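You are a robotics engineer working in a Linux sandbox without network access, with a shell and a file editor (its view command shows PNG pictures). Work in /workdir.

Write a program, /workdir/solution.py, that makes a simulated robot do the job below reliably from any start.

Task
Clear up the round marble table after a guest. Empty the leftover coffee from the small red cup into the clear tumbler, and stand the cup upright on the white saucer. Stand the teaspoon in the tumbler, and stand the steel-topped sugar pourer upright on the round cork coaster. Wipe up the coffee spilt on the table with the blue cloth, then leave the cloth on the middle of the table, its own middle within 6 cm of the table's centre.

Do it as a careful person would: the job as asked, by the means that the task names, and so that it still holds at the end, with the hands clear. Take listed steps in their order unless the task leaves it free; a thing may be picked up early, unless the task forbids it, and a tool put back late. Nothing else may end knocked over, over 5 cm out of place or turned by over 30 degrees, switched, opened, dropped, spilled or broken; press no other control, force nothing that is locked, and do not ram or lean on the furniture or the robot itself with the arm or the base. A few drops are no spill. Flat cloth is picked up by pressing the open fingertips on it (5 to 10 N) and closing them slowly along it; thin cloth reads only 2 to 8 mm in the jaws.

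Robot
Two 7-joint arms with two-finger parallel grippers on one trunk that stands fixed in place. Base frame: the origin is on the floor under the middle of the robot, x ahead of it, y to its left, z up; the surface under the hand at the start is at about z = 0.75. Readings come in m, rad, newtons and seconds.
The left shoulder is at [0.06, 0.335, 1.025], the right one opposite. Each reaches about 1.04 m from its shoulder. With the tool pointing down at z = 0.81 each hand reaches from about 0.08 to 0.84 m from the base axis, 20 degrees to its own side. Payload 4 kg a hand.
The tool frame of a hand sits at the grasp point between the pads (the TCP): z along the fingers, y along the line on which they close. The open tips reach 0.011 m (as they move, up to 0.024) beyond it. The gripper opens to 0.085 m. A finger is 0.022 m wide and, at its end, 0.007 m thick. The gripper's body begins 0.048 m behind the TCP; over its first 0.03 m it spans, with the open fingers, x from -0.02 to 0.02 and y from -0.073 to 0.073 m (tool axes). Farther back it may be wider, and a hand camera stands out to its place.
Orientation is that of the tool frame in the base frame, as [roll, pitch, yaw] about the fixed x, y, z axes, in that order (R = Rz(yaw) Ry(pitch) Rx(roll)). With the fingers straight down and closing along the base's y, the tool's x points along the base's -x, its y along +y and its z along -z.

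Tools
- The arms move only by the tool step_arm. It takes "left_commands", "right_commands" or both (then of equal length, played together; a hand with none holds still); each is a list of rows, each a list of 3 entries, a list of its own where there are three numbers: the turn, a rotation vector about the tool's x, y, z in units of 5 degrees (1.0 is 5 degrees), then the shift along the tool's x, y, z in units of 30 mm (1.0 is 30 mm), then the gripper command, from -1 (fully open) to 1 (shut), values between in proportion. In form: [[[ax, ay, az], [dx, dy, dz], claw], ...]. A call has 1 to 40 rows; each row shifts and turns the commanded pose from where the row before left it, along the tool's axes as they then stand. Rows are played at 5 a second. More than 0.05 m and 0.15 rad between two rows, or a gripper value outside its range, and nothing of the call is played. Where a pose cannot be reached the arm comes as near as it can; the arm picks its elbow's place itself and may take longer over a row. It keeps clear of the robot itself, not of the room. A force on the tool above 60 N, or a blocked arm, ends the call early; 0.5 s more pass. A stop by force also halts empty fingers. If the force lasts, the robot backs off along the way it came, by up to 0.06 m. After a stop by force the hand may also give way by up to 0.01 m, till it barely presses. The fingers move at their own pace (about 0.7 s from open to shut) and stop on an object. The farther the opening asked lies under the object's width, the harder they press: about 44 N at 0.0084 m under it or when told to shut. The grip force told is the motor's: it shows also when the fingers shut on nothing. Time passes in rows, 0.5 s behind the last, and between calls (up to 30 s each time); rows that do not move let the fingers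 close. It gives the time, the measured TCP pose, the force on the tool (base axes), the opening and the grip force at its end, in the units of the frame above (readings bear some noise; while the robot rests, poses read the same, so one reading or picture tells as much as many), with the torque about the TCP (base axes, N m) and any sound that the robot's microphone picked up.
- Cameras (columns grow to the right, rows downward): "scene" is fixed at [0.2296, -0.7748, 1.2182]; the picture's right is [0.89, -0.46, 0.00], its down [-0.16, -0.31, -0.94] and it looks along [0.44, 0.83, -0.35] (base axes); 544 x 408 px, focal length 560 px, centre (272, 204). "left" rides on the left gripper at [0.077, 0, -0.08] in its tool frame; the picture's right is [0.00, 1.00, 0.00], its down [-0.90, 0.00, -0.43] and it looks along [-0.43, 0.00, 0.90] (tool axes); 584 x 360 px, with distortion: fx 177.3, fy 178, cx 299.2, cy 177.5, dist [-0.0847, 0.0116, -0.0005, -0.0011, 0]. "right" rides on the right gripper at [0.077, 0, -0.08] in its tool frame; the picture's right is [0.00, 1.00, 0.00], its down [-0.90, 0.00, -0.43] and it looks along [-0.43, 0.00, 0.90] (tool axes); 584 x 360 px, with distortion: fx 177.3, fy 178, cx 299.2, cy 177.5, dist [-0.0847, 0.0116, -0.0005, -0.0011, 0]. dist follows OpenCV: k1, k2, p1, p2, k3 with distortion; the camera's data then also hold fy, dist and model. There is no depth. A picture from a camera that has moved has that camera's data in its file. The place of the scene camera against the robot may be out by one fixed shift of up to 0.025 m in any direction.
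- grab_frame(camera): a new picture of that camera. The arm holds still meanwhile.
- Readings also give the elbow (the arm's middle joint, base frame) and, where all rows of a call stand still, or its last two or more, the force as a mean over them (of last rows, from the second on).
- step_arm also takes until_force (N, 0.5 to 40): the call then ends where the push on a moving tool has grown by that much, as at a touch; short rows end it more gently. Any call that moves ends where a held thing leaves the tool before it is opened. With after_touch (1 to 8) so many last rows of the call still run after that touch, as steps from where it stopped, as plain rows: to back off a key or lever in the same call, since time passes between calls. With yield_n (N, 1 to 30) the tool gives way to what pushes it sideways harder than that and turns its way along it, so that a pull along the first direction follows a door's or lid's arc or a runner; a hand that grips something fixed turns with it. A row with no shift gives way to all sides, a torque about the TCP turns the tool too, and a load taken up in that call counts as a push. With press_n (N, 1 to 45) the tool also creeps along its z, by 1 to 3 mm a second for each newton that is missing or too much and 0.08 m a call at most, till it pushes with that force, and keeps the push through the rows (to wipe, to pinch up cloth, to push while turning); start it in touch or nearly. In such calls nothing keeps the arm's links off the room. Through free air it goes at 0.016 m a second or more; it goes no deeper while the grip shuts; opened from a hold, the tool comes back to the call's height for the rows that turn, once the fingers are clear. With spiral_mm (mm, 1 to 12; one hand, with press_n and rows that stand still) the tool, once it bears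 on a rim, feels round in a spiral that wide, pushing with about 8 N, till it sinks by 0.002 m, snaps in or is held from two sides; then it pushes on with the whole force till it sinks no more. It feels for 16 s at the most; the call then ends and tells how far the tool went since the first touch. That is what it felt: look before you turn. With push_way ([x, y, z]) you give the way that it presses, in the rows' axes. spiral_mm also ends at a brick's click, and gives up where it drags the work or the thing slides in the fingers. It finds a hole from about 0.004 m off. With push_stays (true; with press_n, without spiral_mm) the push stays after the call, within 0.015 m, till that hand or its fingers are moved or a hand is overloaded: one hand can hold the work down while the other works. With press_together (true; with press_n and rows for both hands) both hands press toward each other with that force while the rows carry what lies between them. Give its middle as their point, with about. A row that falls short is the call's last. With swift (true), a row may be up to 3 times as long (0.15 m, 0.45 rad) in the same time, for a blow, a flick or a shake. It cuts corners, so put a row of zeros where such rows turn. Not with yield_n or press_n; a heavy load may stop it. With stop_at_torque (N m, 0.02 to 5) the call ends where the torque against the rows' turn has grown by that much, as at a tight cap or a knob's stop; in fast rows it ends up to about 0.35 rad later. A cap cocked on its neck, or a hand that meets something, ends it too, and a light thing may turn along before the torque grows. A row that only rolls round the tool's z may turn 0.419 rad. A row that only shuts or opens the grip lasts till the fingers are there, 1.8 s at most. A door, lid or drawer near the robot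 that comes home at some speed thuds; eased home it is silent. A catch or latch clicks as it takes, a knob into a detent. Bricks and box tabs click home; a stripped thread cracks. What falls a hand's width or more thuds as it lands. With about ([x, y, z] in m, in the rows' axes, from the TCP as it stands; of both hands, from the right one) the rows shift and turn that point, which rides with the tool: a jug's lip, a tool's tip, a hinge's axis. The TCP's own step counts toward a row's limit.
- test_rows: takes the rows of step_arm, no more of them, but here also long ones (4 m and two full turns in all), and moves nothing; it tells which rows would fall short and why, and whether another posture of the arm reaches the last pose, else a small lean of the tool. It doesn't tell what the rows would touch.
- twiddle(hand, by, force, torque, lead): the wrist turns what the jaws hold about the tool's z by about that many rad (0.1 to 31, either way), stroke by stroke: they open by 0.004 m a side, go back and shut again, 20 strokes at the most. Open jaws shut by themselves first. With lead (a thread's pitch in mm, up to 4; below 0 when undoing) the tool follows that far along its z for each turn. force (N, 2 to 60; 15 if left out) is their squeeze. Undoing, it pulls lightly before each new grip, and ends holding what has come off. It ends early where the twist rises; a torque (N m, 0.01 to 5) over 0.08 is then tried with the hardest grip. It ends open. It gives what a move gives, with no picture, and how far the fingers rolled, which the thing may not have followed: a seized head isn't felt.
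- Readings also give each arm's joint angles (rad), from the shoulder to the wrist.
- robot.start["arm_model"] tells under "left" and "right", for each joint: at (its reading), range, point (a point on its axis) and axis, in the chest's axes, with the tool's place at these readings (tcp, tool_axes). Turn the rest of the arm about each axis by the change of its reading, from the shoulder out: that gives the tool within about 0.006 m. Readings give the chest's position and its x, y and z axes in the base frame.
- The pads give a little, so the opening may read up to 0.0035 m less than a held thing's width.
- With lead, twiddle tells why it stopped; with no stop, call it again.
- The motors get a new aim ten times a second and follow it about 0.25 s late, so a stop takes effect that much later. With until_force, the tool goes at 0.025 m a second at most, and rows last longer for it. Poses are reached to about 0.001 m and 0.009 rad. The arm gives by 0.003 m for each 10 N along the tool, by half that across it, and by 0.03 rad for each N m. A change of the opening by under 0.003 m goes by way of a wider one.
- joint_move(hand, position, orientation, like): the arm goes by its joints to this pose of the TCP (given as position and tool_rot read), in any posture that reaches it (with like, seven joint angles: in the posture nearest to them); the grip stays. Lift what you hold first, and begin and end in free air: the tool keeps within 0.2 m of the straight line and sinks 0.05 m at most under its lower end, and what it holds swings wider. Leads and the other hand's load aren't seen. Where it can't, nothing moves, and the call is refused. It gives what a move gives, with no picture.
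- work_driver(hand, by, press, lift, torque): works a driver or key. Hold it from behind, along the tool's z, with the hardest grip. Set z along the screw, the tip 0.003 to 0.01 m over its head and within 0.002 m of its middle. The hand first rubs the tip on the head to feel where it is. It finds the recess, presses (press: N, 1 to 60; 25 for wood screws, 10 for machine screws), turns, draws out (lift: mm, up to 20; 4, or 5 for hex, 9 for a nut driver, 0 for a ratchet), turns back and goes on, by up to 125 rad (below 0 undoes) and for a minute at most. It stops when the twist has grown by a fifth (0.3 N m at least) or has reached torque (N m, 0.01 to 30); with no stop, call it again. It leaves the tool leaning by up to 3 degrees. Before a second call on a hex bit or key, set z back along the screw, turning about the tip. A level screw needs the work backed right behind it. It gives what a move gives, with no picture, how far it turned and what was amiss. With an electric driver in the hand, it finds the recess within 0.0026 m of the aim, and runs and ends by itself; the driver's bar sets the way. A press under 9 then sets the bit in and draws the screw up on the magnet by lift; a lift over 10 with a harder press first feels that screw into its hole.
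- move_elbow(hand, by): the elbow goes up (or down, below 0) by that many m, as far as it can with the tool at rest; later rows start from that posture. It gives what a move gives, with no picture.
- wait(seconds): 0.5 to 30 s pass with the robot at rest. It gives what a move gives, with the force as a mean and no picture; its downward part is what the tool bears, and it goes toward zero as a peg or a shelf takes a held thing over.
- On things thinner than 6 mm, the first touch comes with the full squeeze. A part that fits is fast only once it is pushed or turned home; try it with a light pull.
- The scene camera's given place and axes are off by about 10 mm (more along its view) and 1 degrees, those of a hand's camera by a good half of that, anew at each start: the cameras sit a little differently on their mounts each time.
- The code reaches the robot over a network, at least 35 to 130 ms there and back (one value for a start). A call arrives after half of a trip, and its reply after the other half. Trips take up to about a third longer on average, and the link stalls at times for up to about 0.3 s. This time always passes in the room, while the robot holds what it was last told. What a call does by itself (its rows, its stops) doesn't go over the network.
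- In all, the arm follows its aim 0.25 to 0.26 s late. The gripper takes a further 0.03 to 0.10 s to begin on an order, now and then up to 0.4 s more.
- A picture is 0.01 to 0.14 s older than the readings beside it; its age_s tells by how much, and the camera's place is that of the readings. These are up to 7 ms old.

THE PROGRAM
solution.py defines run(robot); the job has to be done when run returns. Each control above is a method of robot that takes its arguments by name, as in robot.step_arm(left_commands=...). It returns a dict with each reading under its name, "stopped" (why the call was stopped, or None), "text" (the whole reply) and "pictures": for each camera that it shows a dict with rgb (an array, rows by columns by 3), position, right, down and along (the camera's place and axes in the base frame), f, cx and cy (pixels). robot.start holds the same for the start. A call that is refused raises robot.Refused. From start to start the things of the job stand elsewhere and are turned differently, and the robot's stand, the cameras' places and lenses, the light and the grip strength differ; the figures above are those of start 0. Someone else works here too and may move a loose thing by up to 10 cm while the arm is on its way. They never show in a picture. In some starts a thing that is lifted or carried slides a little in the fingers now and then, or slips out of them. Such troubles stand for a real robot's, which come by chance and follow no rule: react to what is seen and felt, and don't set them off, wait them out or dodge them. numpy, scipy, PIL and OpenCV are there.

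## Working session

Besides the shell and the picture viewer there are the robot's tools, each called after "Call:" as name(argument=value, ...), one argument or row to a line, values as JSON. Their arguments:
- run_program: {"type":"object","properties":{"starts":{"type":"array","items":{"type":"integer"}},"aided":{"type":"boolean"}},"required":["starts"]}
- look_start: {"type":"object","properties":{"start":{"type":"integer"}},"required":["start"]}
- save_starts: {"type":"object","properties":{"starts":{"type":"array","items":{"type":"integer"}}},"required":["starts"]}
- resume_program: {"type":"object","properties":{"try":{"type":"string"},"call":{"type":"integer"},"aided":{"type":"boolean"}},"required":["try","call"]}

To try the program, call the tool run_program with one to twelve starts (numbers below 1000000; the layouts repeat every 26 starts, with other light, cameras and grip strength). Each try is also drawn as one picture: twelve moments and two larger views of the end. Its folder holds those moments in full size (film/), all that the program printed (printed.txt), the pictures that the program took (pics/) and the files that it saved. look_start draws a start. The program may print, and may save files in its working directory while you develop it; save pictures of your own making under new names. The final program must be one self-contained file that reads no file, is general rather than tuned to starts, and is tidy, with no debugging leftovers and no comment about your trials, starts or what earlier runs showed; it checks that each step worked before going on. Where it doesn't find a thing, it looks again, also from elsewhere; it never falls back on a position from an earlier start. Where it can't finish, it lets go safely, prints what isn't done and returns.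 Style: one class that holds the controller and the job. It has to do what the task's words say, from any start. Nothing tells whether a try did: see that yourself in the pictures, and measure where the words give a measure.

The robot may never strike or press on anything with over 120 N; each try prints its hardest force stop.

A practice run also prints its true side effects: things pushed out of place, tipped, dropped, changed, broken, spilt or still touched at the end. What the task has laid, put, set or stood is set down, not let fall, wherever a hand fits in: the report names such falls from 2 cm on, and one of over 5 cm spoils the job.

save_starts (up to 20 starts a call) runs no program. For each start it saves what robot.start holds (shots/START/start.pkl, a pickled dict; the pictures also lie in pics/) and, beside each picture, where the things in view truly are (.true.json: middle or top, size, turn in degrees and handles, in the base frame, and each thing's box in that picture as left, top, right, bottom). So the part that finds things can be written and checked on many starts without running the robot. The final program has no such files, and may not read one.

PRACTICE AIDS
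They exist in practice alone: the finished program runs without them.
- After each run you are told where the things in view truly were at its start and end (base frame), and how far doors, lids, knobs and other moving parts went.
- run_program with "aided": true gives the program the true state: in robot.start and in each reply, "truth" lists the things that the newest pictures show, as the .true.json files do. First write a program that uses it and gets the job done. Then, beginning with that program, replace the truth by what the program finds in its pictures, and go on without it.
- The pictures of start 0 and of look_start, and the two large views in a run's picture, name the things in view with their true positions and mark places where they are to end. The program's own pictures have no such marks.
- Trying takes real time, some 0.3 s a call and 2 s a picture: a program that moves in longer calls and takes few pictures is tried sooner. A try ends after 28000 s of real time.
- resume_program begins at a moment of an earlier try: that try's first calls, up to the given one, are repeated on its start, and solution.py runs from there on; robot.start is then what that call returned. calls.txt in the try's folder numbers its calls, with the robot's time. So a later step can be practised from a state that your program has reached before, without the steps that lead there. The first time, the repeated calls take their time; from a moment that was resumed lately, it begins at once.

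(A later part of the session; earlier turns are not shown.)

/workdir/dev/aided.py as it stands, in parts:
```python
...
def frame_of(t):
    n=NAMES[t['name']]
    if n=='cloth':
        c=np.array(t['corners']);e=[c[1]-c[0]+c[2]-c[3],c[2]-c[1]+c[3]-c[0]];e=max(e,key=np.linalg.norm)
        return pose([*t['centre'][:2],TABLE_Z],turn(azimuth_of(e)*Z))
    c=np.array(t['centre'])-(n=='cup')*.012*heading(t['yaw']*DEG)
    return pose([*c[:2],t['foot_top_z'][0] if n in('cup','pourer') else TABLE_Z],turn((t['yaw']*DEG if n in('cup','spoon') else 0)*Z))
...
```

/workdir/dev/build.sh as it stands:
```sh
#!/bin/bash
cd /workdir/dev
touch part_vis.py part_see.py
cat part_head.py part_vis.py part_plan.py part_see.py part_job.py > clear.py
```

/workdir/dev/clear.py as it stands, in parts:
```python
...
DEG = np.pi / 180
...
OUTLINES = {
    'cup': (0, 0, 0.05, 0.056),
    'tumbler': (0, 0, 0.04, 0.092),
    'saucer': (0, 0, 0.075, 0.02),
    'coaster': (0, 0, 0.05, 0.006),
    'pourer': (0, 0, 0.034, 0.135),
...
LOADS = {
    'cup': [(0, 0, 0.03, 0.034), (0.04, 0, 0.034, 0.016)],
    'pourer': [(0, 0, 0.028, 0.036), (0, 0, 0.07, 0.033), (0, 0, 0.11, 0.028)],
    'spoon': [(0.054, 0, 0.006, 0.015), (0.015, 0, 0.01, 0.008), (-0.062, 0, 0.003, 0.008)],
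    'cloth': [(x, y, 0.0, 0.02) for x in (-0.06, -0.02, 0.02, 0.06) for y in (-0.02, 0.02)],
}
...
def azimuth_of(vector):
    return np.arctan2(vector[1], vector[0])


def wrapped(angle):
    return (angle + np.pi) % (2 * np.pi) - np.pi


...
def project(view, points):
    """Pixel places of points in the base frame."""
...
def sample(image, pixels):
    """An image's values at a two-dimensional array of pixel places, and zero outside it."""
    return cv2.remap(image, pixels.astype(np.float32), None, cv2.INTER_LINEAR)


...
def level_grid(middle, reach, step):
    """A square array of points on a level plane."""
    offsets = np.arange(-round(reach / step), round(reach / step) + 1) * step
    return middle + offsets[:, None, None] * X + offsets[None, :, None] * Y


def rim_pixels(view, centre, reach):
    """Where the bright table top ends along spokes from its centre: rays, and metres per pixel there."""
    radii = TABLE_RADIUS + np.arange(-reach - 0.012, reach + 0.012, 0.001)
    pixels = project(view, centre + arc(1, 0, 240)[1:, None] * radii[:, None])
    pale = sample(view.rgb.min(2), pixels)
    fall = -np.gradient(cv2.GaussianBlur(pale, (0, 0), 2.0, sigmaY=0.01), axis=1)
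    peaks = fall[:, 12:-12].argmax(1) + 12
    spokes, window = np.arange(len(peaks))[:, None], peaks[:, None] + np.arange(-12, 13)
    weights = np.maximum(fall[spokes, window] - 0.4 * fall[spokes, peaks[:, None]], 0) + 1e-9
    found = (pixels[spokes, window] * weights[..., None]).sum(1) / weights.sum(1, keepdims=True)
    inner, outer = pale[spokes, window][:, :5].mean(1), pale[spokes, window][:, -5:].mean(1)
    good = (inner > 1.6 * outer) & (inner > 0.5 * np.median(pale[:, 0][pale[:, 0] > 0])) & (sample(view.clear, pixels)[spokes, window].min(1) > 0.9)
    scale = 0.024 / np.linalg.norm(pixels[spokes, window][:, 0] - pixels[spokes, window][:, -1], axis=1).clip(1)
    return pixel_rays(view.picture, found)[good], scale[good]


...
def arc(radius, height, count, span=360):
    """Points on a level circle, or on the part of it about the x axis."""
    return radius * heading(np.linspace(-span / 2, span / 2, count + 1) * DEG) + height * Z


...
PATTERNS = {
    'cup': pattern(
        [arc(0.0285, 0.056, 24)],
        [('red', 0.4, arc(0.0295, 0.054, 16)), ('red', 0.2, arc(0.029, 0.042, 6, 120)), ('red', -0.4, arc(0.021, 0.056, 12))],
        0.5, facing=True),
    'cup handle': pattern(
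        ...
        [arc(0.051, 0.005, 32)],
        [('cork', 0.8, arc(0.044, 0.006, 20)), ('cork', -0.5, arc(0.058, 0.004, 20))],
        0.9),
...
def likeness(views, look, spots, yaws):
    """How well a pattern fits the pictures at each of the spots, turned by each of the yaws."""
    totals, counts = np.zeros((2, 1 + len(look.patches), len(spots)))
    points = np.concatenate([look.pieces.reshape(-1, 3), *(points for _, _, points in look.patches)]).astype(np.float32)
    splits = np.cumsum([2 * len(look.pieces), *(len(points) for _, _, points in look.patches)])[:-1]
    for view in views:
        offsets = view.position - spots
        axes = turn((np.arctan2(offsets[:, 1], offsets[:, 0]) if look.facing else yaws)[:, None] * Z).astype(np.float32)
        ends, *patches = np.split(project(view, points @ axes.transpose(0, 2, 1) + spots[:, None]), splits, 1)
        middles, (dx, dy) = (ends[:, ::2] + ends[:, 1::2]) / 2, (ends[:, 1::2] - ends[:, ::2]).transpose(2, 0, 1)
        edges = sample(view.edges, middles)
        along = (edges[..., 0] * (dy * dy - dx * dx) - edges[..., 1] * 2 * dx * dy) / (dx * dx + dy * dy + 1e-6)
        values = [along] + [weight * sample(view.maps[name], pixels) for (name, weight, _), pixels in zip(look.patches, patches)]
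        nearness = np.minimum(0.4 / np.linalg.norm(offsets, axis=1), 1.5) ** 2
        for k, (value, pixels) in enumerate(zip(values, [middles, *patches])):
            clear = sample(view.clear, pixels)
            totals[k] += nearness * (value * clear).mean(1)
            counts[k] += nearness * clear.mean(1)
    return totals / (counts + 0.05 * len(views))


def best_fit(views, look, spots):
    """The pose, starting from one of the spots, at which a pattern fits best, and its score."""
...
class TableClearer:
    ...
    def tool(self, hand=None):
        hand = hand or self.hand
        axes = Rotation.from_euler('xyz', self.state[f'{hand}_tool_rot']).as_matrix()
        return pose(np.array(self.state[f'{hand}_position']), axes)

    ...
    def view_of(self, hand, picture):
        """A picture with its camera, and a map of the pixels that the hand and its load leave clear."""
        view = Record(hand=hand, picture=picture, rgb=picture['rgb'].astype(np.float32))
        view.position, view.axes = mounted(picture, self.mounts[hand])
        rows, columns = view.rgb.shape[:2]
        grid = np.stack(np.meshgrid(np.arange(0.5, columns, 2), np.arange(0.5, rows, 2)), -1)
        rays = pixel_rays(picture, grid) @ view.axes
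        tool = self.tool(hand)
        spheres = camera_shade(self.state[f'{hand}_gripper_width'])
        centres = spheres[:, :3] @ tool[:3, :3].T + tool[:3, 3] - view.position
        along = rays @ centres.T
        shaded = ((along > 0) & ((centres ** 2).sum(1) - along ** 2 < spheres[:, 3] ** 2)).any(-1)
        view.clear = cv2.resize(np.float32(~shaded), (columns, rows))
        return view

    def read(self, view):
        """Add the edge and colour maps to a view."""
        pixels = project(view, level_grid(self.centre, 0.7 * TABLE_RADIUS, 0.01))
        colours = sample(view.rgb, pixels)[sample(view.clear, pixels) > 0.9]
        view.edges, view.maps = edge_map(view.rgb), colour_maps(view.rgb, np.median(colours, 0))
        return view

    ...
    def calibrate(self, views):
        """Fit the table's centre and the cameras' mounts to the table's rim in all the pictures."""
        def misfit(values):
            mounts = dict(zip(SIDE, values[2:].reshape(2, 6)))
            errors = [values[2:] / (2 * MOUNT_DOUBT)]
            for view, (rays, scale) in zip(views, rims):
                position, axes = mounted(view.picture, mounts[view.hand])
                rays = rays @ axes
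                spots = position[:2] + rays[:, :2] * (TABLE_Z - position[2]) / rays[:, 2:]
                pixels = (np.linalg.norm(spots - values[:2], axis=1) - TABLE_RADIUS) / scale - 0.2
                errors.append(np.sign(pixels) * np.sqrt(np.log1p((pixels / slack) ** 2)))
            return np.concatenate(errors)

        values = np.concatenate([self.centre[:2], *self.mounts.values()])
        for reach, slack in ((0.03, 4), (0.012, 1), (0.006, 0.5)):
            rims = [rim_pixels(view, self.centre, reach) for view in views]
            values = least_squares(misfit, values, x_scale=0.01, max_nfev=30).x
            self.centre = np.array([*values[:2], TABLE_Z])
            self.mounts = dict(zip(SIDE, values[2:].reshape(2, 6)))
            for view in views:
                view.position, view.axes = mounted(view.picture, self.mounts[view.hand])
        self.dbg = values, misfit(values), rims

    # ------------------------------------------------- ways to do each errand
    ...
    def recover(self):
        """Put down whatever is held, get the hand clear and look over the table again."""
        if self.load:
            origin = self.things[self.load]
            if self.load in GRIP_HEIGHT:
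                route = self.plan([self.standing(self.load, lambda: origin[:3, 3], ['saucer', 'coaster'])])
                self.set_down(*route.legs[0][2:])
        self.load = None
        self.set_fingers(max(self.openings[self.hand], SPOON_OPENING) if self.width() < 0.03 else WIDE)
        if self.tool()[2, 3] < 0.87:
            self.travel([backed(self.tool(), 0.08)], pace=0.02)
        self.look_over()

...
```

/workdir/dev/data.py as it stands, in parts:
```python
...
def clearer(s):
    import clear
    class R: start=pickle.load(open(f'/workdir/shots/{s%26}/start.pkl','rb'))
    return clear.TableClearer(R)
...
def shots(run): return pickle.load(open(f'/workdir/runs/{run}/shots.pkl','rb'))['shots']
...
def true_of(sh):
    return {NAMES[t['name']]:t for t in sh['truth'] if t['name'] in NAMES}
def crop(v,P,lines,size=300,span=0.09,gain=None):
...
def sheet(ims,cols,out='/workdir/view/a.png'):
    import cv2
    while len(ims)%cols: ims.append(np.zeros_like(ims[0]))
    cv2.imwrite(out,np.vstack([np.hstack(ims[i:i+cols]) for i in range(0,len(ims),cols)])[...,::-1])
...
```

```bash
cd /workdir; export OMP_NUM_THREADS=1; python - <<'E'
import re
p='dev/part_vis.py';s=open(p).read()
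s=s.replace("""        nearness = np.minimum(0.4 / np.linalg.norm(offsets, axis=1), 1.5) ** 2
""","""        nearness = np.minimum(0.36 / np.linalg.norm(offsets, axis=1), 1) ** 2
""").replace("return totals / (counts + 0.05 * len(views))","return totals / np.maximum(counts, 0.7)")
s=s.replace("""[('cork', 0.8, arc(0.044, 0.006, 20)), ('cork', -0.5, arc(0.058, 0.004, 20))],""","""[('cork', 0.8, arc(0.044, 0.006, 20)), ('cork', -0.5, arc(0.058, 0.004, 20)), ('amber', -0.6, arc(0.03, 0.006, 8))],""")
s=s.replace('''def rim_pixels(''','''def silhouette(view, name, frame):
    """The outline in a picture of the box that bounds a thing."""
    length, width, radius, height = OUTLINES[name]
    ring = arc(radius + 0.005, 0, 22)
    ring += np.sign(ring) * [length, width, 0]
    corners = np.vstack([ring, ring + height * Z]) @ frame[:3, :3].T + frame[:3, 3]
    return cv2.convexHull(project(view, corners).round().astype(np.int32))


def rim_pixels(''')
open(p,'w').write(s)
p='dev/part_see.py';s=open(p).read()
s=s.replace("""        centres = spheres[:, :3] @ tool[:3, :3].T + tool[:3, 3] - view.position
""","""        if self.load:
            load = np.array(LOADS[self.load]) * [1, 1, 1, 1.2]
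            load[:, :3] = load[:, :3] @ self.hold[:3, :3].T + self.hold[:3, 3]
            spheres = np.vstack([spheres, load])
        centres = spheres[:, :3] @ tool[:3, :3].T + tool[:3, 3] - view.position
""")
s=s.replace("        self.dbg = values, misfit(values), rims\n","")
s+='''
    def unblocked(self, views, name):
        """The views without the pixels in which other things may cover one that lies flat."""
        result = []
        for view in views:
            clear = view.clear.copy()
            for other, frame in self.things.items():
                if other not in (name, self.load):
                    cv2.fillConvexPoly(clear, silhouette(view, other, frame), 0)
            result.append(Record(**{**vars(view), 'clear': clear}))
        return result
'''
open(p,'w').write(s)
E
bash dev/build.sh
cat > /tmp/t4.py <<'E'
# single-view true/false scores
import sys,time;sys.path.insert(0,'/workdir/dev')
from data import *
from clear import *
from aided import frame_of
names=sys.argv[1].split(',');res={n:[] for n in names}
cal=pickle.load(open('/tmp/cal.pkl','rb'))
for s in (5,9,0,4):
    j=clearer(s);sh=shots(f'010_start{s}');T={}
    for i,x in enumerate(sh):
        T.update(true_of(x))
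        if x['camera']=='scene': continue
        j.centre=x['centre']
        if s in cal: j.mounts=cal[s][1]
        j.state=x['state'];j.load=x['load'];j.hold=x['hold'];j.hand=x['hand']
        F={n:frame_of(t) for n,t in T.items() if n!='table'};F['tissue box']=x['things']['tissue box']
        if 'spoon' in T and T['spoon']['centre'][2]>.79: del F['spoon']
        j.things=F
        v=j.read(j.view_of(x['camera'],x['pic']))
        g=level_grid(j.centre,.39,.005).reshape(-1,3);g=g[np.linalg.norm(g-j.centre,axis=1)<.385]
        for n in names:
            if n==j.load or n not in F: continue
            L=PATTERNS[n];W=j.unblocked([v],n) if OUTLINES[n][3]<=.02 else [v]
            P=F[n][:3,3]+F[n][:3,:3]@L.origin
            f,sc=best_fit(W,L,level_grid(P,.012,.002).reshape(-1,3))
            f2,sc2=best_fit(W,L,g[np.linalg.norm(g-P,axis=1)>.035])
            e=(f[:2,3]-F[n][:2,3])*1000
            near=min(F,key=lambda m:np.linalg.norm(F[m][:3,3]-f2[:3,3]))
            res[n].append('%d.%d d%.0f e%.0f %.2f/%.2f@%s%d'%(s,i,np.linalg.norm(P-v.position)*100,np.linalg.norm(e),sc,sc2,near[:3],np.linalg.norm(F[near][:3,3]-f2[:3,3])*100))
for n in names: print(n);print('  '+' | '.join(res[n]))
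E
time python /tmp/t4.py cup,tumbler,pourer > /tmp/o1 & time python /tmp/t4.py saucer,coaster,spoon > /tmp/o2; wait; cat /tmp/o1 /tmp/o2
```

```text
cup
  5.0 d25 e2 1.30/0.78@spo2 | 5.1 d16 e1 1.11/0.56@spo2 | 5.6 d25 e1 1.28/0.75@spo5 | 5.7 d44 e25 0.00/0.81@tum2 | 5.8 d44 e25 0.00/0.76@tum5 | 5.9 d53 e25 0.00/0.75@tum2 | 5.11 d44 e25 0.00/0.76@tum2 | 5.12 d44 e25 0.00/0.77@tum5 | 5.13 d52 e25 0.00/0.91@tum0 | 5.14 d36 e25 0.00/0.69@tum11 | 5.15 d45 e25 0.00/0.48@clo11 | 5.16 d62 e22 0.06/0.51@pou0 | 5.17 d58 e25 0.00/0.56@pou2 | 5.18 d53 e1 0.59/0.53@pou19 | 5.19 d53 e16 0.11/0.50@cup8 | 5.20 d53 e3 0.58/0.59@coa0 | 5.21 d53 e25 0.00/0.68@tum1 | 5.22 d40 e25 0.00/0.75@tum2 | 9.0 d24 e1 1.28/0.76@sau5 | 9.1 d16 e3 1.16/0.60@tis10 | 9.6 d24 e1 1.12/0.61@pou14 | 9.7 d45 e4 0.67/0.78@tum3 | 9.8 d41 e25 0.00/0.44@tum8 | 9.9 d52 e3 0.74/0.73@tum2 | 9.11 d48 e25 0.00/0.58@tum19 | 9.12 d47 e25 0.00/0.63@spo12 | 9.13 d36 e25 0.00/0.95@tum0 | 9.14 d47 e6 0.96/0.68@sau2 | 9.15 d53 e1 0.65/0.40@tum8 | 9.16 d55 e4 0.77/0.65@clo13 | 9.17 d48 e5 0.63/0.83@tum7 | 9.18 d62 e3 0.23/0.51@tum8 | 9.19 d59 e25 0.00/0.46@tis9 | 9.20 d61 e1 0.21/0.54@coa0 | 9.21 d52 e25 0.00/0.71@clo16 | 9.22 d39 e25 0.00/0.63@tum0 | 0.0 d24 e5 1.29/0.58@tum3 | 0.1 d15 e3 1.19/0.46@sau7 | 0.6 d24 e3 1.19/0.78@tum3 | 0.7 d43 e25 0.00/0.60@spo15 | 0.8 d38 e25 0.00/0.52@spo11 | 0.9 d35 e17 0.00/0.67@tum0 | 0.10 d37 e20 0.87/0.74@sau7 | 0.11 d41 e18 1.15/1.06@sau3 | 0.12 d60 e6 0.50/0.64@coa8 | 0.13 d52 e18 0.06/0.61@tum9 | 0.14 d64 e25 0.00/0.56@clo12 | 0.15 d52 e2 0.35/0.76@clo15 | 0.16 d58 e19 0.10/0.62@coa2 | 0.17 d52 e25 0.00/0.68@clo15 | 0.18 d41 e8 0.37/0.62@tum3 | 4.0 d24 e3 1.24/0.71@coa10 | 4.1 d15 e4 1.36/0.62@sau10 | 4.6 d23 e1 1.18/0.61@tis6 | 4.7 d39 e25 0.00/0.74@spo12 | 4.8 d30 e25 0.00/0.60@spo12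 | 4.9 d44 e25 0.00/0.95@tum0 | 4.10 d29 e25 0.00/0.68@tum13 | 4.11 d38 e25 0.00/0.56@tum16 | 4.12 d66 e25 0.00/0.71@tum7 | 4.13 d57 e25 0.00/0.85@tum7 | 4.14 d55 e24 0.13/0.70@tum5 | 4.15 d44 e19 1.07/0.73@tum3 | 4.16 d50 e20 0.80/0.79@tum4 | 4.17 d51 e25 0.00/0.69@clo16 | 4.18 d38 e25 0.00/0.70@tum2
tumbler
  5.0 d40 e9 0.26/0.56@cup3 | 5.1 d30 e9 0.22/0.49@sau12 | 5.2 d29 e1 0.94/0.66@coa13 | 5.3 d28 e3 0.56/0.70@coa12 | 5.4 d44 e5 0.19/0.66@cup6 | 5.5 d44 e0 0.13/0.69@sau1 | 5.6 d44 e7 0.18/0.57@sau0 | 5.7 d27 e1 1.06/0.61@tum19 | 5.8 d19 e19 0.92/0.38@spo5 | 5.9 d37 e3 1.10/0.69@tum14 | 5.11 d27 e2 1.06/0.55@tum19 | 5.12 d18 e18 0.91/0.46@spo5 | 5.13 d28 e1 1.13/0.65@coa14 | 5.14 d29 e1 1.02/0.55@tis17 | 5.15 d39 e6 0.19/0.60@coa12 | 5.16 d47 e15 0.02/0.72@coa5 | 5.17 d46 e25 0.00/0.58@pou0 | 5.18 d41 e25 0.00/0.79@coa4 | 5.19 d49 e25 0.00/0.47@cup13 | 5.20 d45 e25 0.00/0.64@coa2 | 5.21 d30 e1 0.80/0.44@tum9 | 5.22 d38 e1 0.94/0.64@pou7 | 9.0 d27 e4 1.08/0.49@sau10 | 9.1 d20 e5 0.70/0.60@sau11 | 9.2 d29 e1 1.09/0.46@spo13 | 9.3 d28 e2 0.56/0.48@tum11 | 9.4 d33 e25 0.00/0.55@sau3 | 9.5 d40 e25 0.00/0.45@sau11 | 9.6 d33 e25 0.00/0.65@sau0 | 9.7 d29 e1 0.89/0.54@cup12 | 9.8 d24 e25 0.00/0.25@spo5 | 9.9 d40 e2 0.75/0.46@spo3 | 9.11 d33 e12 0.06/0.50@spo15 | 9.12 d29 e25 0.00/0.21@spo6 | 9.13 d28 e1 1.04/0.48@cup7 | 9.14 d29 e2 0.99/0.50@tis4 | 9.15 d39 e5 0.20/0.38@tum5 | 9.16 d45 e4 0.90/0.65@coa5 | 9.17 d40 e4 0.18/0.50@tis7 | 9.18 d53 e4 0.10/0.83@coa4 | 9.19 d55 e18 0.03/0.39@tis12 | 9.20 d55 e4 0.08/0.70@coa1 | 9.21 d37 e25 0.00/0.43@clo17 | 9.22 d33 e2 1.23/0.61@coa10 | 0.0 d28 e8 1.04/0.54@tum12 | 0.1 d24 e10 0.08/0.48@cup8 | 0.2 d29 e4 0.86/0.56@sau6 | 0.3 d27 e2 0.61/0.54@coa13 | 0.4 d38 e4 1.01/0.57@coa15 | 0.5 d37 e5 0.64/0.70@coa12 | 0.6 d29 e4 1.04/0.62@sau2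 | 0.7 d31 e20 0.08/0.51@spo13 | 0.8 d23 e25 0.00/0.23@spo4 | 0.9 d27 e2 0.79/0.47@tis9 | 0.10 d21 e7 0.53/0.81@tis6 | 0.11 d28 e12 0.94/0.63@tis2 | 0.12 d54 e9 0.56/0.74@coa4 | 0.13 d47 e13 0.47/0.50@pou1 | 0.14 d54 e10 0.14/0.77@coa4 | 0.15 d44 e4 0.91/0.50@clo8 | 0.16 d49 e8 0.60/0.56@coa1 | 0.17 d40 e25 0.00/0.55@coa3 | 0.18 d37 e10 1.08/0.65@coa5 | 4.0 d28 e5 0.62/0.54@tis8 | 4.1 d27 e25 0.00/0.46@cup6 | 4.2 d30 e4 0.57/0.55@tum10 | 4.3 d27 e4 0.23/0.53@tum5 | 4.4 d33 e25 0.00/0.78@coa8 | 4.5 d42 e25 0.00/0.47@sau16 | 4.6 d28 e25 0.00/0.53@sau4 | 4.7 d28 e7 0.10/0.39@clo13 | 4.8 d17 e6 0.06/0.24@spo9 | 4.9 d27 e3 0.87/0.48@coa6 | 4.10 d28 e5 0.80/0.49@pou9 | 4.11 d38 e5 0.23/0.51@coa7 | 4.12 d47 e16 0.69/0.59@pou0 | 4.13 d38 e18 0.70/0.57@tis10 | 4.14 d40 e12 0.84/0.59@coa4 | 4.15 d35 e5 0.85/0.51@sau7 | 4.16 d38 e6 0.87/0.56@coa0 | 4.17 d30 e13 0.34/0.46@tum3 | 4.18 d36 e1 0.92/0.59@coa1
pourer
  5.0 d71 e25 0.00/0.79@cup3 | 5.1 d64 e25 0.00/0.65@cup8 | 5.2 d54 e5 0.53/0.68@clo12 | 5.3 d50 e4 0.69/0.68@coa16 | 5.4 d67 e22 0.10/0.73@tis8 | 5.5 d60 e1 0.27/0.75@spo15 | 5.6 d65 e12 0.18/0.85@spo9 | 5.7 d61 e2 0.39/0.67@spo12 | 5.8 d57 e18 0.28/0.68@tum15 | 5.9 d66 e5 0.36/0.94@spo13 | 5.11 d61 e3 0.40/0.67@spo12 | 5.12 d56 e19 0.26/0.72@tum15 | 5.13 d52 e3 0.61/0.78@tum1 | 5.14 d58 e3 0.39/0.70@tis10 | 5.15 d64 e3 0.33/0.46@tis3 | 5.16 d30 e1 1.08/0.68@coa9 | 5.17 d22 e2 0.26/0.75@tis8 | 5.20 d30 e2 0.91/0.92@coa3 | 5.21 d43 e21 0.04/0.76@tum0 | 5.22 d44 e3 0.84/0.73@sau24 | 9.0 d33 e25 0.00/0.90@sau12 | 9.1 d32 e25 0.00/0.71@sau13 | 9.2 d50 e2 0.68/0.62@sau4 | 9.3 d48 e3 0.74/0.69@tis13 | 9.4 d52 e3 0.36/0.70@tis8 | 9.5 d54 e6 0.19/0.65@tis8 | 9.6 d51 e6 0.07/0.81@cup0 | 9.7 d56 e25 0.00/0.72@cup7 | 9.8 d56 e25 0.00/0.70@spo8 | 9.9 d65 e25 0.00/0.66@spo16 | 9.11 d61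 e25 0.00/0.61@spo6 | 9.12 d61 e25 0.00/0.58@spo8 | 9.13 d48 e4 0.47/0.87@tum1 | 9.14 d37 e25 0.00/0.72@tis10 | 9.15 d45 e25 0.00/0.51@tis11 | 9.16 d29 e2 1.04/0.70@tis9 | 9.17 d21 e7 0.38/0.74@tis8 | 9.20 d29 e4 0.79/0.62@coa17 | 9.21 d39 e4 0.73/0.67@clo14 | 9.22 d49 e19 0.15/0.75@tum6 | 0.0 d62 e25 0.00/0.70@sau11 | 0.1 d62 e25 0.00/0.64@sau4 | 0.2 d57 e19 0.22/0.75@tis9 | 0.3 d53 e18 0.38/0.71@tis7 | 0.4 d68 e14 0.28/0.62@sau12 | 0.5 d58 e13 0.51/0.66@coa17 | 0.6 d58 e18 0.29/0.82@tum8 | 0.7 d59 e25 0.00/0.65@clo13 | 0.8 d55 e25 0.00/0.62@spo4 | 0.9 d48 e12 0.07/0.78@cup10 | 0.10 d38 e25 0.00/0.87@tis9 | 0.11 d42 e25 0.00/0.71@tis11 | 0.12 d30 e5 1.05/0.72@coa5 | 0.13 d22 e7 0.42/0.69@tis8 | 0.16 d30 e6 0.67/0.70@tis7 | 0.17 d30 e9 0.65/0.73@pou7 | 0.18 d38 e3 0.77/0.68@cup4 | 4.0 d55 e25 0.00/0.77@tis6 | 4.1 d55 e25 0.00/0.73@sau7 | 4.2 d45 e4 0.89/0.66@spo7 | 4.3 d40 e3 0.94/0.73@tis8 | 4.4 d53 e3 0.32/0.73@tis9 | 4.5 d60 e25 0.00/0.45@tis10 | 4.6 d51 e25 0.00/0.77@tis7 | 4.7 d52 e25 0.00/0.66@clo15 | 4.8 d46 e25 0.00/0.59@spo7 | 4.9 d39 e25 0.00/1.07@tum1 | 4.10 d49 e9 0.63/0.75@tum23 | 4.11 d55 e4 0.58/0.48@tum24 | 4.12 d30 e4 0.91/0.69@tis10 | 4.13 d21 e17 0.32/0.74@tis9 | 4.16 d30 e6 0.57/0.67@sau15 | 4.17 d34 e15 0.07/0.72@clo15 | 4.18 d36 e7 0.58/0.70@sau7
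saucer
  5.0 d34 e7 1.00/0.49@cup9 | 5.1 d30 e2 0.78/0.50@spo8 | 5.2 d41 e25 0.00/0.50@clo15 | 5.3 d43 e25 0.00/0.47@clo16 | 5.4 d25 e4 0.89/0.55@sau15 | 5.5 d23 e11 0.50/0.56@sau15 | 5.6 d25 e4 0.69/0.51@cup14 | 5.7 d44 e25 0.00/0.53@spo17 | 5.8 d43 e25 0.00/0.40@spo11 | 5.9 d53 e25 0.00/0.47@spo18 | 5.11 d44 e1 0.00/0.52@spo17 | 5.12 d43 e25 0.00/0.40@spo11 | 5.13 d52 e25 0.00/0.50@tum18 | 5.14 d36 e25 0.00/0.53@clo13 | 5.15 d45 e25 0.00/0.39@clo15 | 5.16 d63 e18 0.10/0.42@coa6 | 5.17 d59 e25 0.00/0.45@coa11 | 5.18 d54 e18 0.27/0.41@coa3 | 5.19 d54 e21 0.16/0.37@coa12 | 5.20 d54 e14 0.24/0.44@coa12 | 5.21 d53 e25 0.00/0.51@clo8 | 5.22 d41 e22 0.01/0.44@sau15 | 9.0 d37 e2 1.05/0.47@sau14 | 9.1 d27 e3 1.03/0.49@sau14 | 9.2 d45 e2 0.98/0.51@tum12 | 9.3 d39 e3 1.04/0.56@tum12 | 9.4 d30 e3 0.99/0.50@sau14 | 9.5 d28 e15 0.14/0.41@sau9 | 9.6 d25 e5 0.82/0.48@sau14 | 9.7 d46 e18 0.35/0.53@tum12 | 9.8 d42 e18 0.00/0.47@tum11 | 9.9 d53 e17 0.33/0.44@cup17 | 9.11 d49 e25 0.00/0.45@spo4 | 9.12 d48 e25 0.00/0.50@spo19 | 9.13 d37 e15 0.33/0.48@tum13 | 9.14 d48 e18 0.31/0.61@tum11 | 9.15 d54 e8 0.24/0.37@tum13 | 9.16 d56 e16 0.25/0.59@coa2 | 9.17 d49 e21 0.28/0.45@tis14 | 9.18 d63 e23 0.15/0.49@coa3 | 9.19 d59 e16 0.09/0.47@tis14 | 9.20 d62 e21 0.14/0.48@coa12 | 9.21 d53 e25 0.00/0.50@clo13 | 9.22 d40 e22 0.06/0.44@tum30 | 0.0 d32 e8 1.00/0.45@cup7 | 0.1 d24 e11 0.95/0.44@sau12 | 0.2 d33 e5 0.98/0.55@tum12 | 0.3 d31 e3 0.81/0.49@tum13 | 0.4 d35 e1 0.92/0.46@tum2 | 0.5 d32 e25 0.00/0.47@tis12 | 0.6 d24 e3 0.72/0.48@tum12 | 0.7 d43 e24 0.11/0.50@spo8 | 0.8 d38 e25 0.00/0.43@spo11 | 0.9 d35 e15 0.37/0.55@tum19 | 0.10 d37 e23 0.13/0.71@tum10 | 0.11 d42 e22 0.17/0.56@tum14 | 0.12 d60 e20 0.12/0.52@pou11 | 0.13 d52 e20 0.11/0.51@tis17 | 0.14 d64 e24 0.03/0.43@tum17 | 0.15 d53 e17 0.23/0.47@clo18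 | 0.16 d59 e15 0.17/0.45@pou9 | 0.17 d53 e25 0.00/0.48@pou9 | 0.18 d41 e16 0.39/0.42@tum13 | 4.0 d34 e3 0.98/0.56@sau3 | 4.1 d25 e6 0.94/0.57@sau15 | 4.2 d49 e6 0.72/0.51@sau14 | 4.3 d44 e13 0.89/0.52@tum9 | 4.4 d40 e4 0.29/0.59@sau6 | 4.5 d32 e25 0.00/0.46@sau14 | 4.6 d23 e1 0.71/0.49@cup14 | 4.7 d38 e25 0.00/0.56@spo16 | 4.8 d29 e25 0.00/0.56@spo15 | 4.9 d44 e18 0.00/0.48@tum22 | 4.10 d28 e25 0.00/0.54@clo13 | 4.11 d38 e25 0.00/0.34@clo15 | 4.12 d65 e24 0.10/0.40@pou11 | 4.13 d56 e25 0.00/0.50@tis15 | 4.14 d54 e18 0.30/0.48@pou17 | 4.15 d43 e18 0.60/0.55@sau2 | 4.16 d50 e18 0.43/0.46@tis14 | 4.17 d50 e25 0.00/0.49@clo13 | 4.18 d38 e12 0.49/0.48@tum20
coaster
  5.0 d66 e10 0.25/0.55@tum14 | 5.1 d59 e25 0.00/0.58@tum16 | 5.2 d52 e1 1.20/0.41@tum14 | 5.3 d48 e3 1.37/0.50@tum4 | 5.4 d59 e10 0.35/0.45@tum6 | 5.5 d51 e2 0.55/0.45@tis13 | 5.6 d57 e1 0.51/0.40@tum6 | 5.7 d59 e3 0.93/0.45@spo10 | 5.8 d56 e25 0.00/0.40@spo10 | 5.9 d65 e3 0.76/0.42@tum14 | 5.11 d59 e2 0.90/0.44@spo10 | 5.12 d55 e25 0.00/0.41@spo10 | 5.13 d53 e1 1.17/0.49@tum14 | 5.14 d54 e1 0.97/0.43@clo16 | 5.15 d60 e1 0.81/0.49@tum13 | 5.16 d33 e2 1.74/0.46@coa3 | 5.17 d24 e2 1.73/0.43@coa3 | 5.18 d31 e2 1.71/0.54@coa12 | 5.19 d28 e25 0.00/0.51@tis15 | 5.20 d30 e3 1.29/0.44@tis15 | 5.21 d44 e8 0.14/0.46@clo20 | 5.22 d44 e4 0.86/0.39@sau14 | 9.0 d43 e8 0.34/0.48@spo4 | 9.1 d43 e25 0.00/0.35@tum11 | 9.2 d62 e8 0.32/0.56@spo20 | 9.3 d60 e5 0.50/0.51@spo20 | 9.4 d62 e10 0.62/0.34@pou17 | 9.5 d61 e10 0.21/0.42@tis13 | 9.6 d59 e25 0.00/0.37@sau14 | 9.7 d69 e25 0.00/0.42@spo17 | 9.8 d70 e25 0.00/0.42@spo11 | 9.9 d77 e25 0.00/0.39@cup13 | 9.11 d74 e25 0.00/0.38@tum14 | 9.12 d75 e25 0.00/0.59@tum20 | 9.13 d59 e4 0.57/0.39@pou10 | 9.14 d49 e25 0.00/0.48@tum18 | 9.15 d55 e25 0.00/0.31@tum15 | 9.16 d33 e3 1.71/0.56@coa3 |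 9.17 d26 e1 1.71/0.43@tis15 | 9.18 d30 e2 1.75/0.51@coa3 | 9.19 d28 e16 0.00/0.37@tis15 | 9.20 d30 e2 1.19/0.44@coa5 | 9.21 d39 e6 1.43/0.43@tum24 | 9.22 d50 e6 0.75/0.39@coa11 | 0.0 d54 e25 0.00/0.37@spo9 | 0.1 d54 e25 0.00/0.35@sau10 | 0.2 d50 e15 1.37/0.57@coa3 | 0.3 d46 e13 1.58/0.64@coa2 | 0.4 d62 e13 0.87/0.43@sau11 | 0.5 d55 e12 1.11/0.54@sau7 | 0.6 d54 e15 1.19/0.67@coa2 | 0.7 d48 e11 0.03/0.43@clo8 | 0.8 d43 e25 0.00/0.41@clo8 | 0.9 d40 e25 0.00/0.40@tum22 | 0.10 d25 e25 0.00/0.71@tum15 | 0.11 d31 e25 0.00/0.40@tum17 | 0.12 d32 e10 1.72/0.49@coa4 | 0.13 d26 e11 0.69/0.38@pou11 | 0.14 d31 e4 1.75/0.41@clo7 | 0.15 d28 e25 0.00/0.44@tis17 | 0.16 d30 e5 0.91/0.49@pou21 | 0.17 d31 e1 1.54/0.63@clo15 | 0.18 d39 e6 1.41/0.48@coa3 | 4.0 d44 e13 1.07/0.50@coa4 | 4.1 d41 e25 0.00/0.42@sau12 | 4.2 d42 e3 1.76/0.49@sau12 | 4.3 d35 e3 1.39/0.60@tum10 | 4.4 d43 e4 1.75/0.52@sau10 | 4.5 d45 e25 0.00/0.35@tis18 | 4.6 d36 e11 0.82/0.45@coa6 | 4.7 d43 e25 0.00/0.52@clo14 | 4.8 d34 e25 0.00/0.77@spo14 | 4.9 d34 e5 1.77/0.45@tum26 | 4.10 d36 e5 1.76/0.56@clo26 | 4.11 d44 e6 0.86/0.36@tum27 | 4.12 d39 e13 1.76/0.69@coa2 | 4.13 d28 e12 1.73/0.49@tum5 | 4.14 d31 e7 1.76/0.49@coa3 | 4.15 d28 e25 0.00/0.63@tis14 | 4.16 d30 e1 1.23/0.46@tis16 | 4.17 d34 e17 0.77/0.50@tum27 | 4.18 d36 e3 0.68/0.41@sau13
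spoon
  5.0 d32 e2 1.97/1.43@spo9 | 5.1 d22 e3 2.03/1.36@spo9 | 5.2 d28 e89 0.40/1.38@tum17 | 5.3 d29 e91 0.12/1.40@clo10 | 5.4 d35 e3 1.86/1.32@spo0 | 5.5 d36 e3 1.97/1.17@spo3 | 5.6 d36 e4 1.89/1.17@spo0 | 5.7 d26 e2 2.26/1.40@spo0 | 5.8 d19 e2 1.44/1.18@spo5 | 5.9 d37 e3 2.20/1.43@spo0 | 5.11 d26 e3 2.22/1.44@spo0 | 5.12 d19 e2 1.45/1.23@spo3 | 9.0 d31 e5 2.14/1.31@spo1 | 9.1 d27 e55 0.19/1.48@sau13 | 9.2 d28 e114 0.55/1.17@clo20 | 9.3 d30 e115 0.19/1.07@sau12 | 9.4 d38 e65 0.00/1.09@sau12 | 9.5 d47 e65 0.00/1.38@tis17 | 9.6 d40 e65 0.00/1.48@tis18 | 9.7 d26 e4 2.18/1.52@spo0 | 9.8 d19 e0 1.48/1.23@spo3 | 9.9 d35 e2 1.94/1.17@tum23 | 9.11 d26 e4 1.99/1.25@tum22 | 9.12 d19 e6 0.79/1.38@clo20 | 0.0 d29 e71 0.25/1.31@spo8 | 0.1 d29 e112 0.00/1.56@sau16 | 0.2 d33 e4 2.09/1.53@spo0 | 0.3 d34 e101 1.20/1.43@sau19 | 0.4 d44 e5 1.91/1.40@spo0 | 0.5 d48 e65 0.20/1.43@tis17 | 0.6 d41 e9 1.64/1.42@tis16 | 0.7 d23 e6 2.18/1.71@clo11 | 0.8 d10 e6 1.54/1.64@clo11 | 4.0 d25 e44 0.37/1.34@cup8 | 4.1 d25 e113 0.00/1.52@tis18 | 4.2 d33 e17 0.60/1.13@tum8 | 4.3 d37 e66 0.37/1.34@coa10 | 4.4 d36 e113 0.00/1.62@sau15 | 4.5 d49 e113 0.00/1.18@sau15 | 4.6 d37 e113 0.00/1.55@tis19 | 4.7 d25 e1 2.11/1.55@spo5 | 4.8 d18 e4 1.18/2.04@clo24
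real	2m9.366s
user	1m7.010s
sys	0m56.530s

real	2m59.322s
user	2m29.757s
sys	2m26.565s
```

```bash
cd /workdir; export OMP_NUM_THREADS=1; sed -i 's/8000/1000/g' dev/part_vis.py; bash dev/build.sh
cat > /tmp/t5.py <<'E'
import sys,time;sys.path.insert(0,'/workdir/dev')
from data import *
from clear import *
from aided import frame_of
import cv2
cal=pickle.load(open('/tmp/cal.pkl','rb'));ims=[]
for s in (5,9,0,4):
    j=clearer(s);sh=shots(f'010_start{s}');T={};out=[]
    for i,x in enumerate(sh):
        T.update(true_of(x))
        if x['camera']=='scene': continue
        j.centre=x['centre']
        if s in cal: j.mounts=cal[s][1]
        j.state=x['state'];j.load=x['load'];j.hold=x['hold'];j.hand=x['hand']
        v=j.read(j.view_of(x['camera'],x['pic']))
        if 'cup_is_empty' in x['who'] or 'pour<' in x['who']+'<':
            P=j.tool()@j.hold;pts=np.vstack([arc(r,.008,12) for r in(.004,.008,.012)])@P[:3,:3].T+P[:3,3]
            px=project(v,pts[None]);g=sample(v.rgb[...,1],px)
            print(s,i,'black',sample(v.maps['black'],px).mean().round(2),'green',np.percentile(g,[10,50,90]).round(0))
        f,sc=best_fit([v],PATTERNS['tumbler'],level_grid(frame_of(T['tumbler'])[:3,3],.012,.002).reshape(-1,3))
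        if sc<.6 or j.load: continue
        g,s2=best_fit([v],PATTERNS['standing spoon'],f[None,:3,3]);t=T['spoon'];st=t['centre'][2]>.79
        out.append('%d%s %.2f %s'%(i,'+' if st else '-',s2,'%d'%(wrapped(azimuth_of(g[:,0])-(t['yaw']+180)*DEG)/DEG) if st else ''))
        if st: ims.append(crop(v,f[:3,3]+.07*Z,[PATTERNS['standing spoon'].pieces.reshape(-1,3)@g[:3,:3].T+g[:3,3]],260,.1))
    print(s,' | '.join(out))
sheet(ims,6)
E
time python /tmp/t5.py
```

```text
5 2 black 1.0 green [0. 1. 1.]
5 3 black 0.1 green [16. 23. 36.]
5 7- 0.64  | 8- 0.47  | 9- 0.56  | 11- 0.82  | 12- 0.40  | 14+ 0.87 2 | 21+ 0.85 -6 | 22+ 1.04 -106
9 2 black 1.0 green [0. 1. 2.]
9 3 black 0.83 green [ 7. 11. 14.]
9 0- 1.15  | 1- 0.57  | 7- 1.11  | 9- 1.38  | 14+ 1.39 0 | 16+ 0.75 127 | 22+ 0.56 -3
0 2 black 1.0 green [1. 1. 2.]
0 3 black 0.19 green [16. 23. 28.]
0 0- 1.08  | 6- 1.00  | 11+ 1.29 1 | 18+ 0.75 -5
4 2 black 0.62 green [ 1.  2. 82.]
4 3 black 0.21 green [13. 24. 87.]
4 0- 0.45  | 10+ 1.17 0 | 12+ 0.43 2 | 13+ 0.50 -4 | 16+ 1.00 -4 | 18+ 0.54 -135
real	0m12.140s
user	0m9.982s
sys	0m1.692s
```

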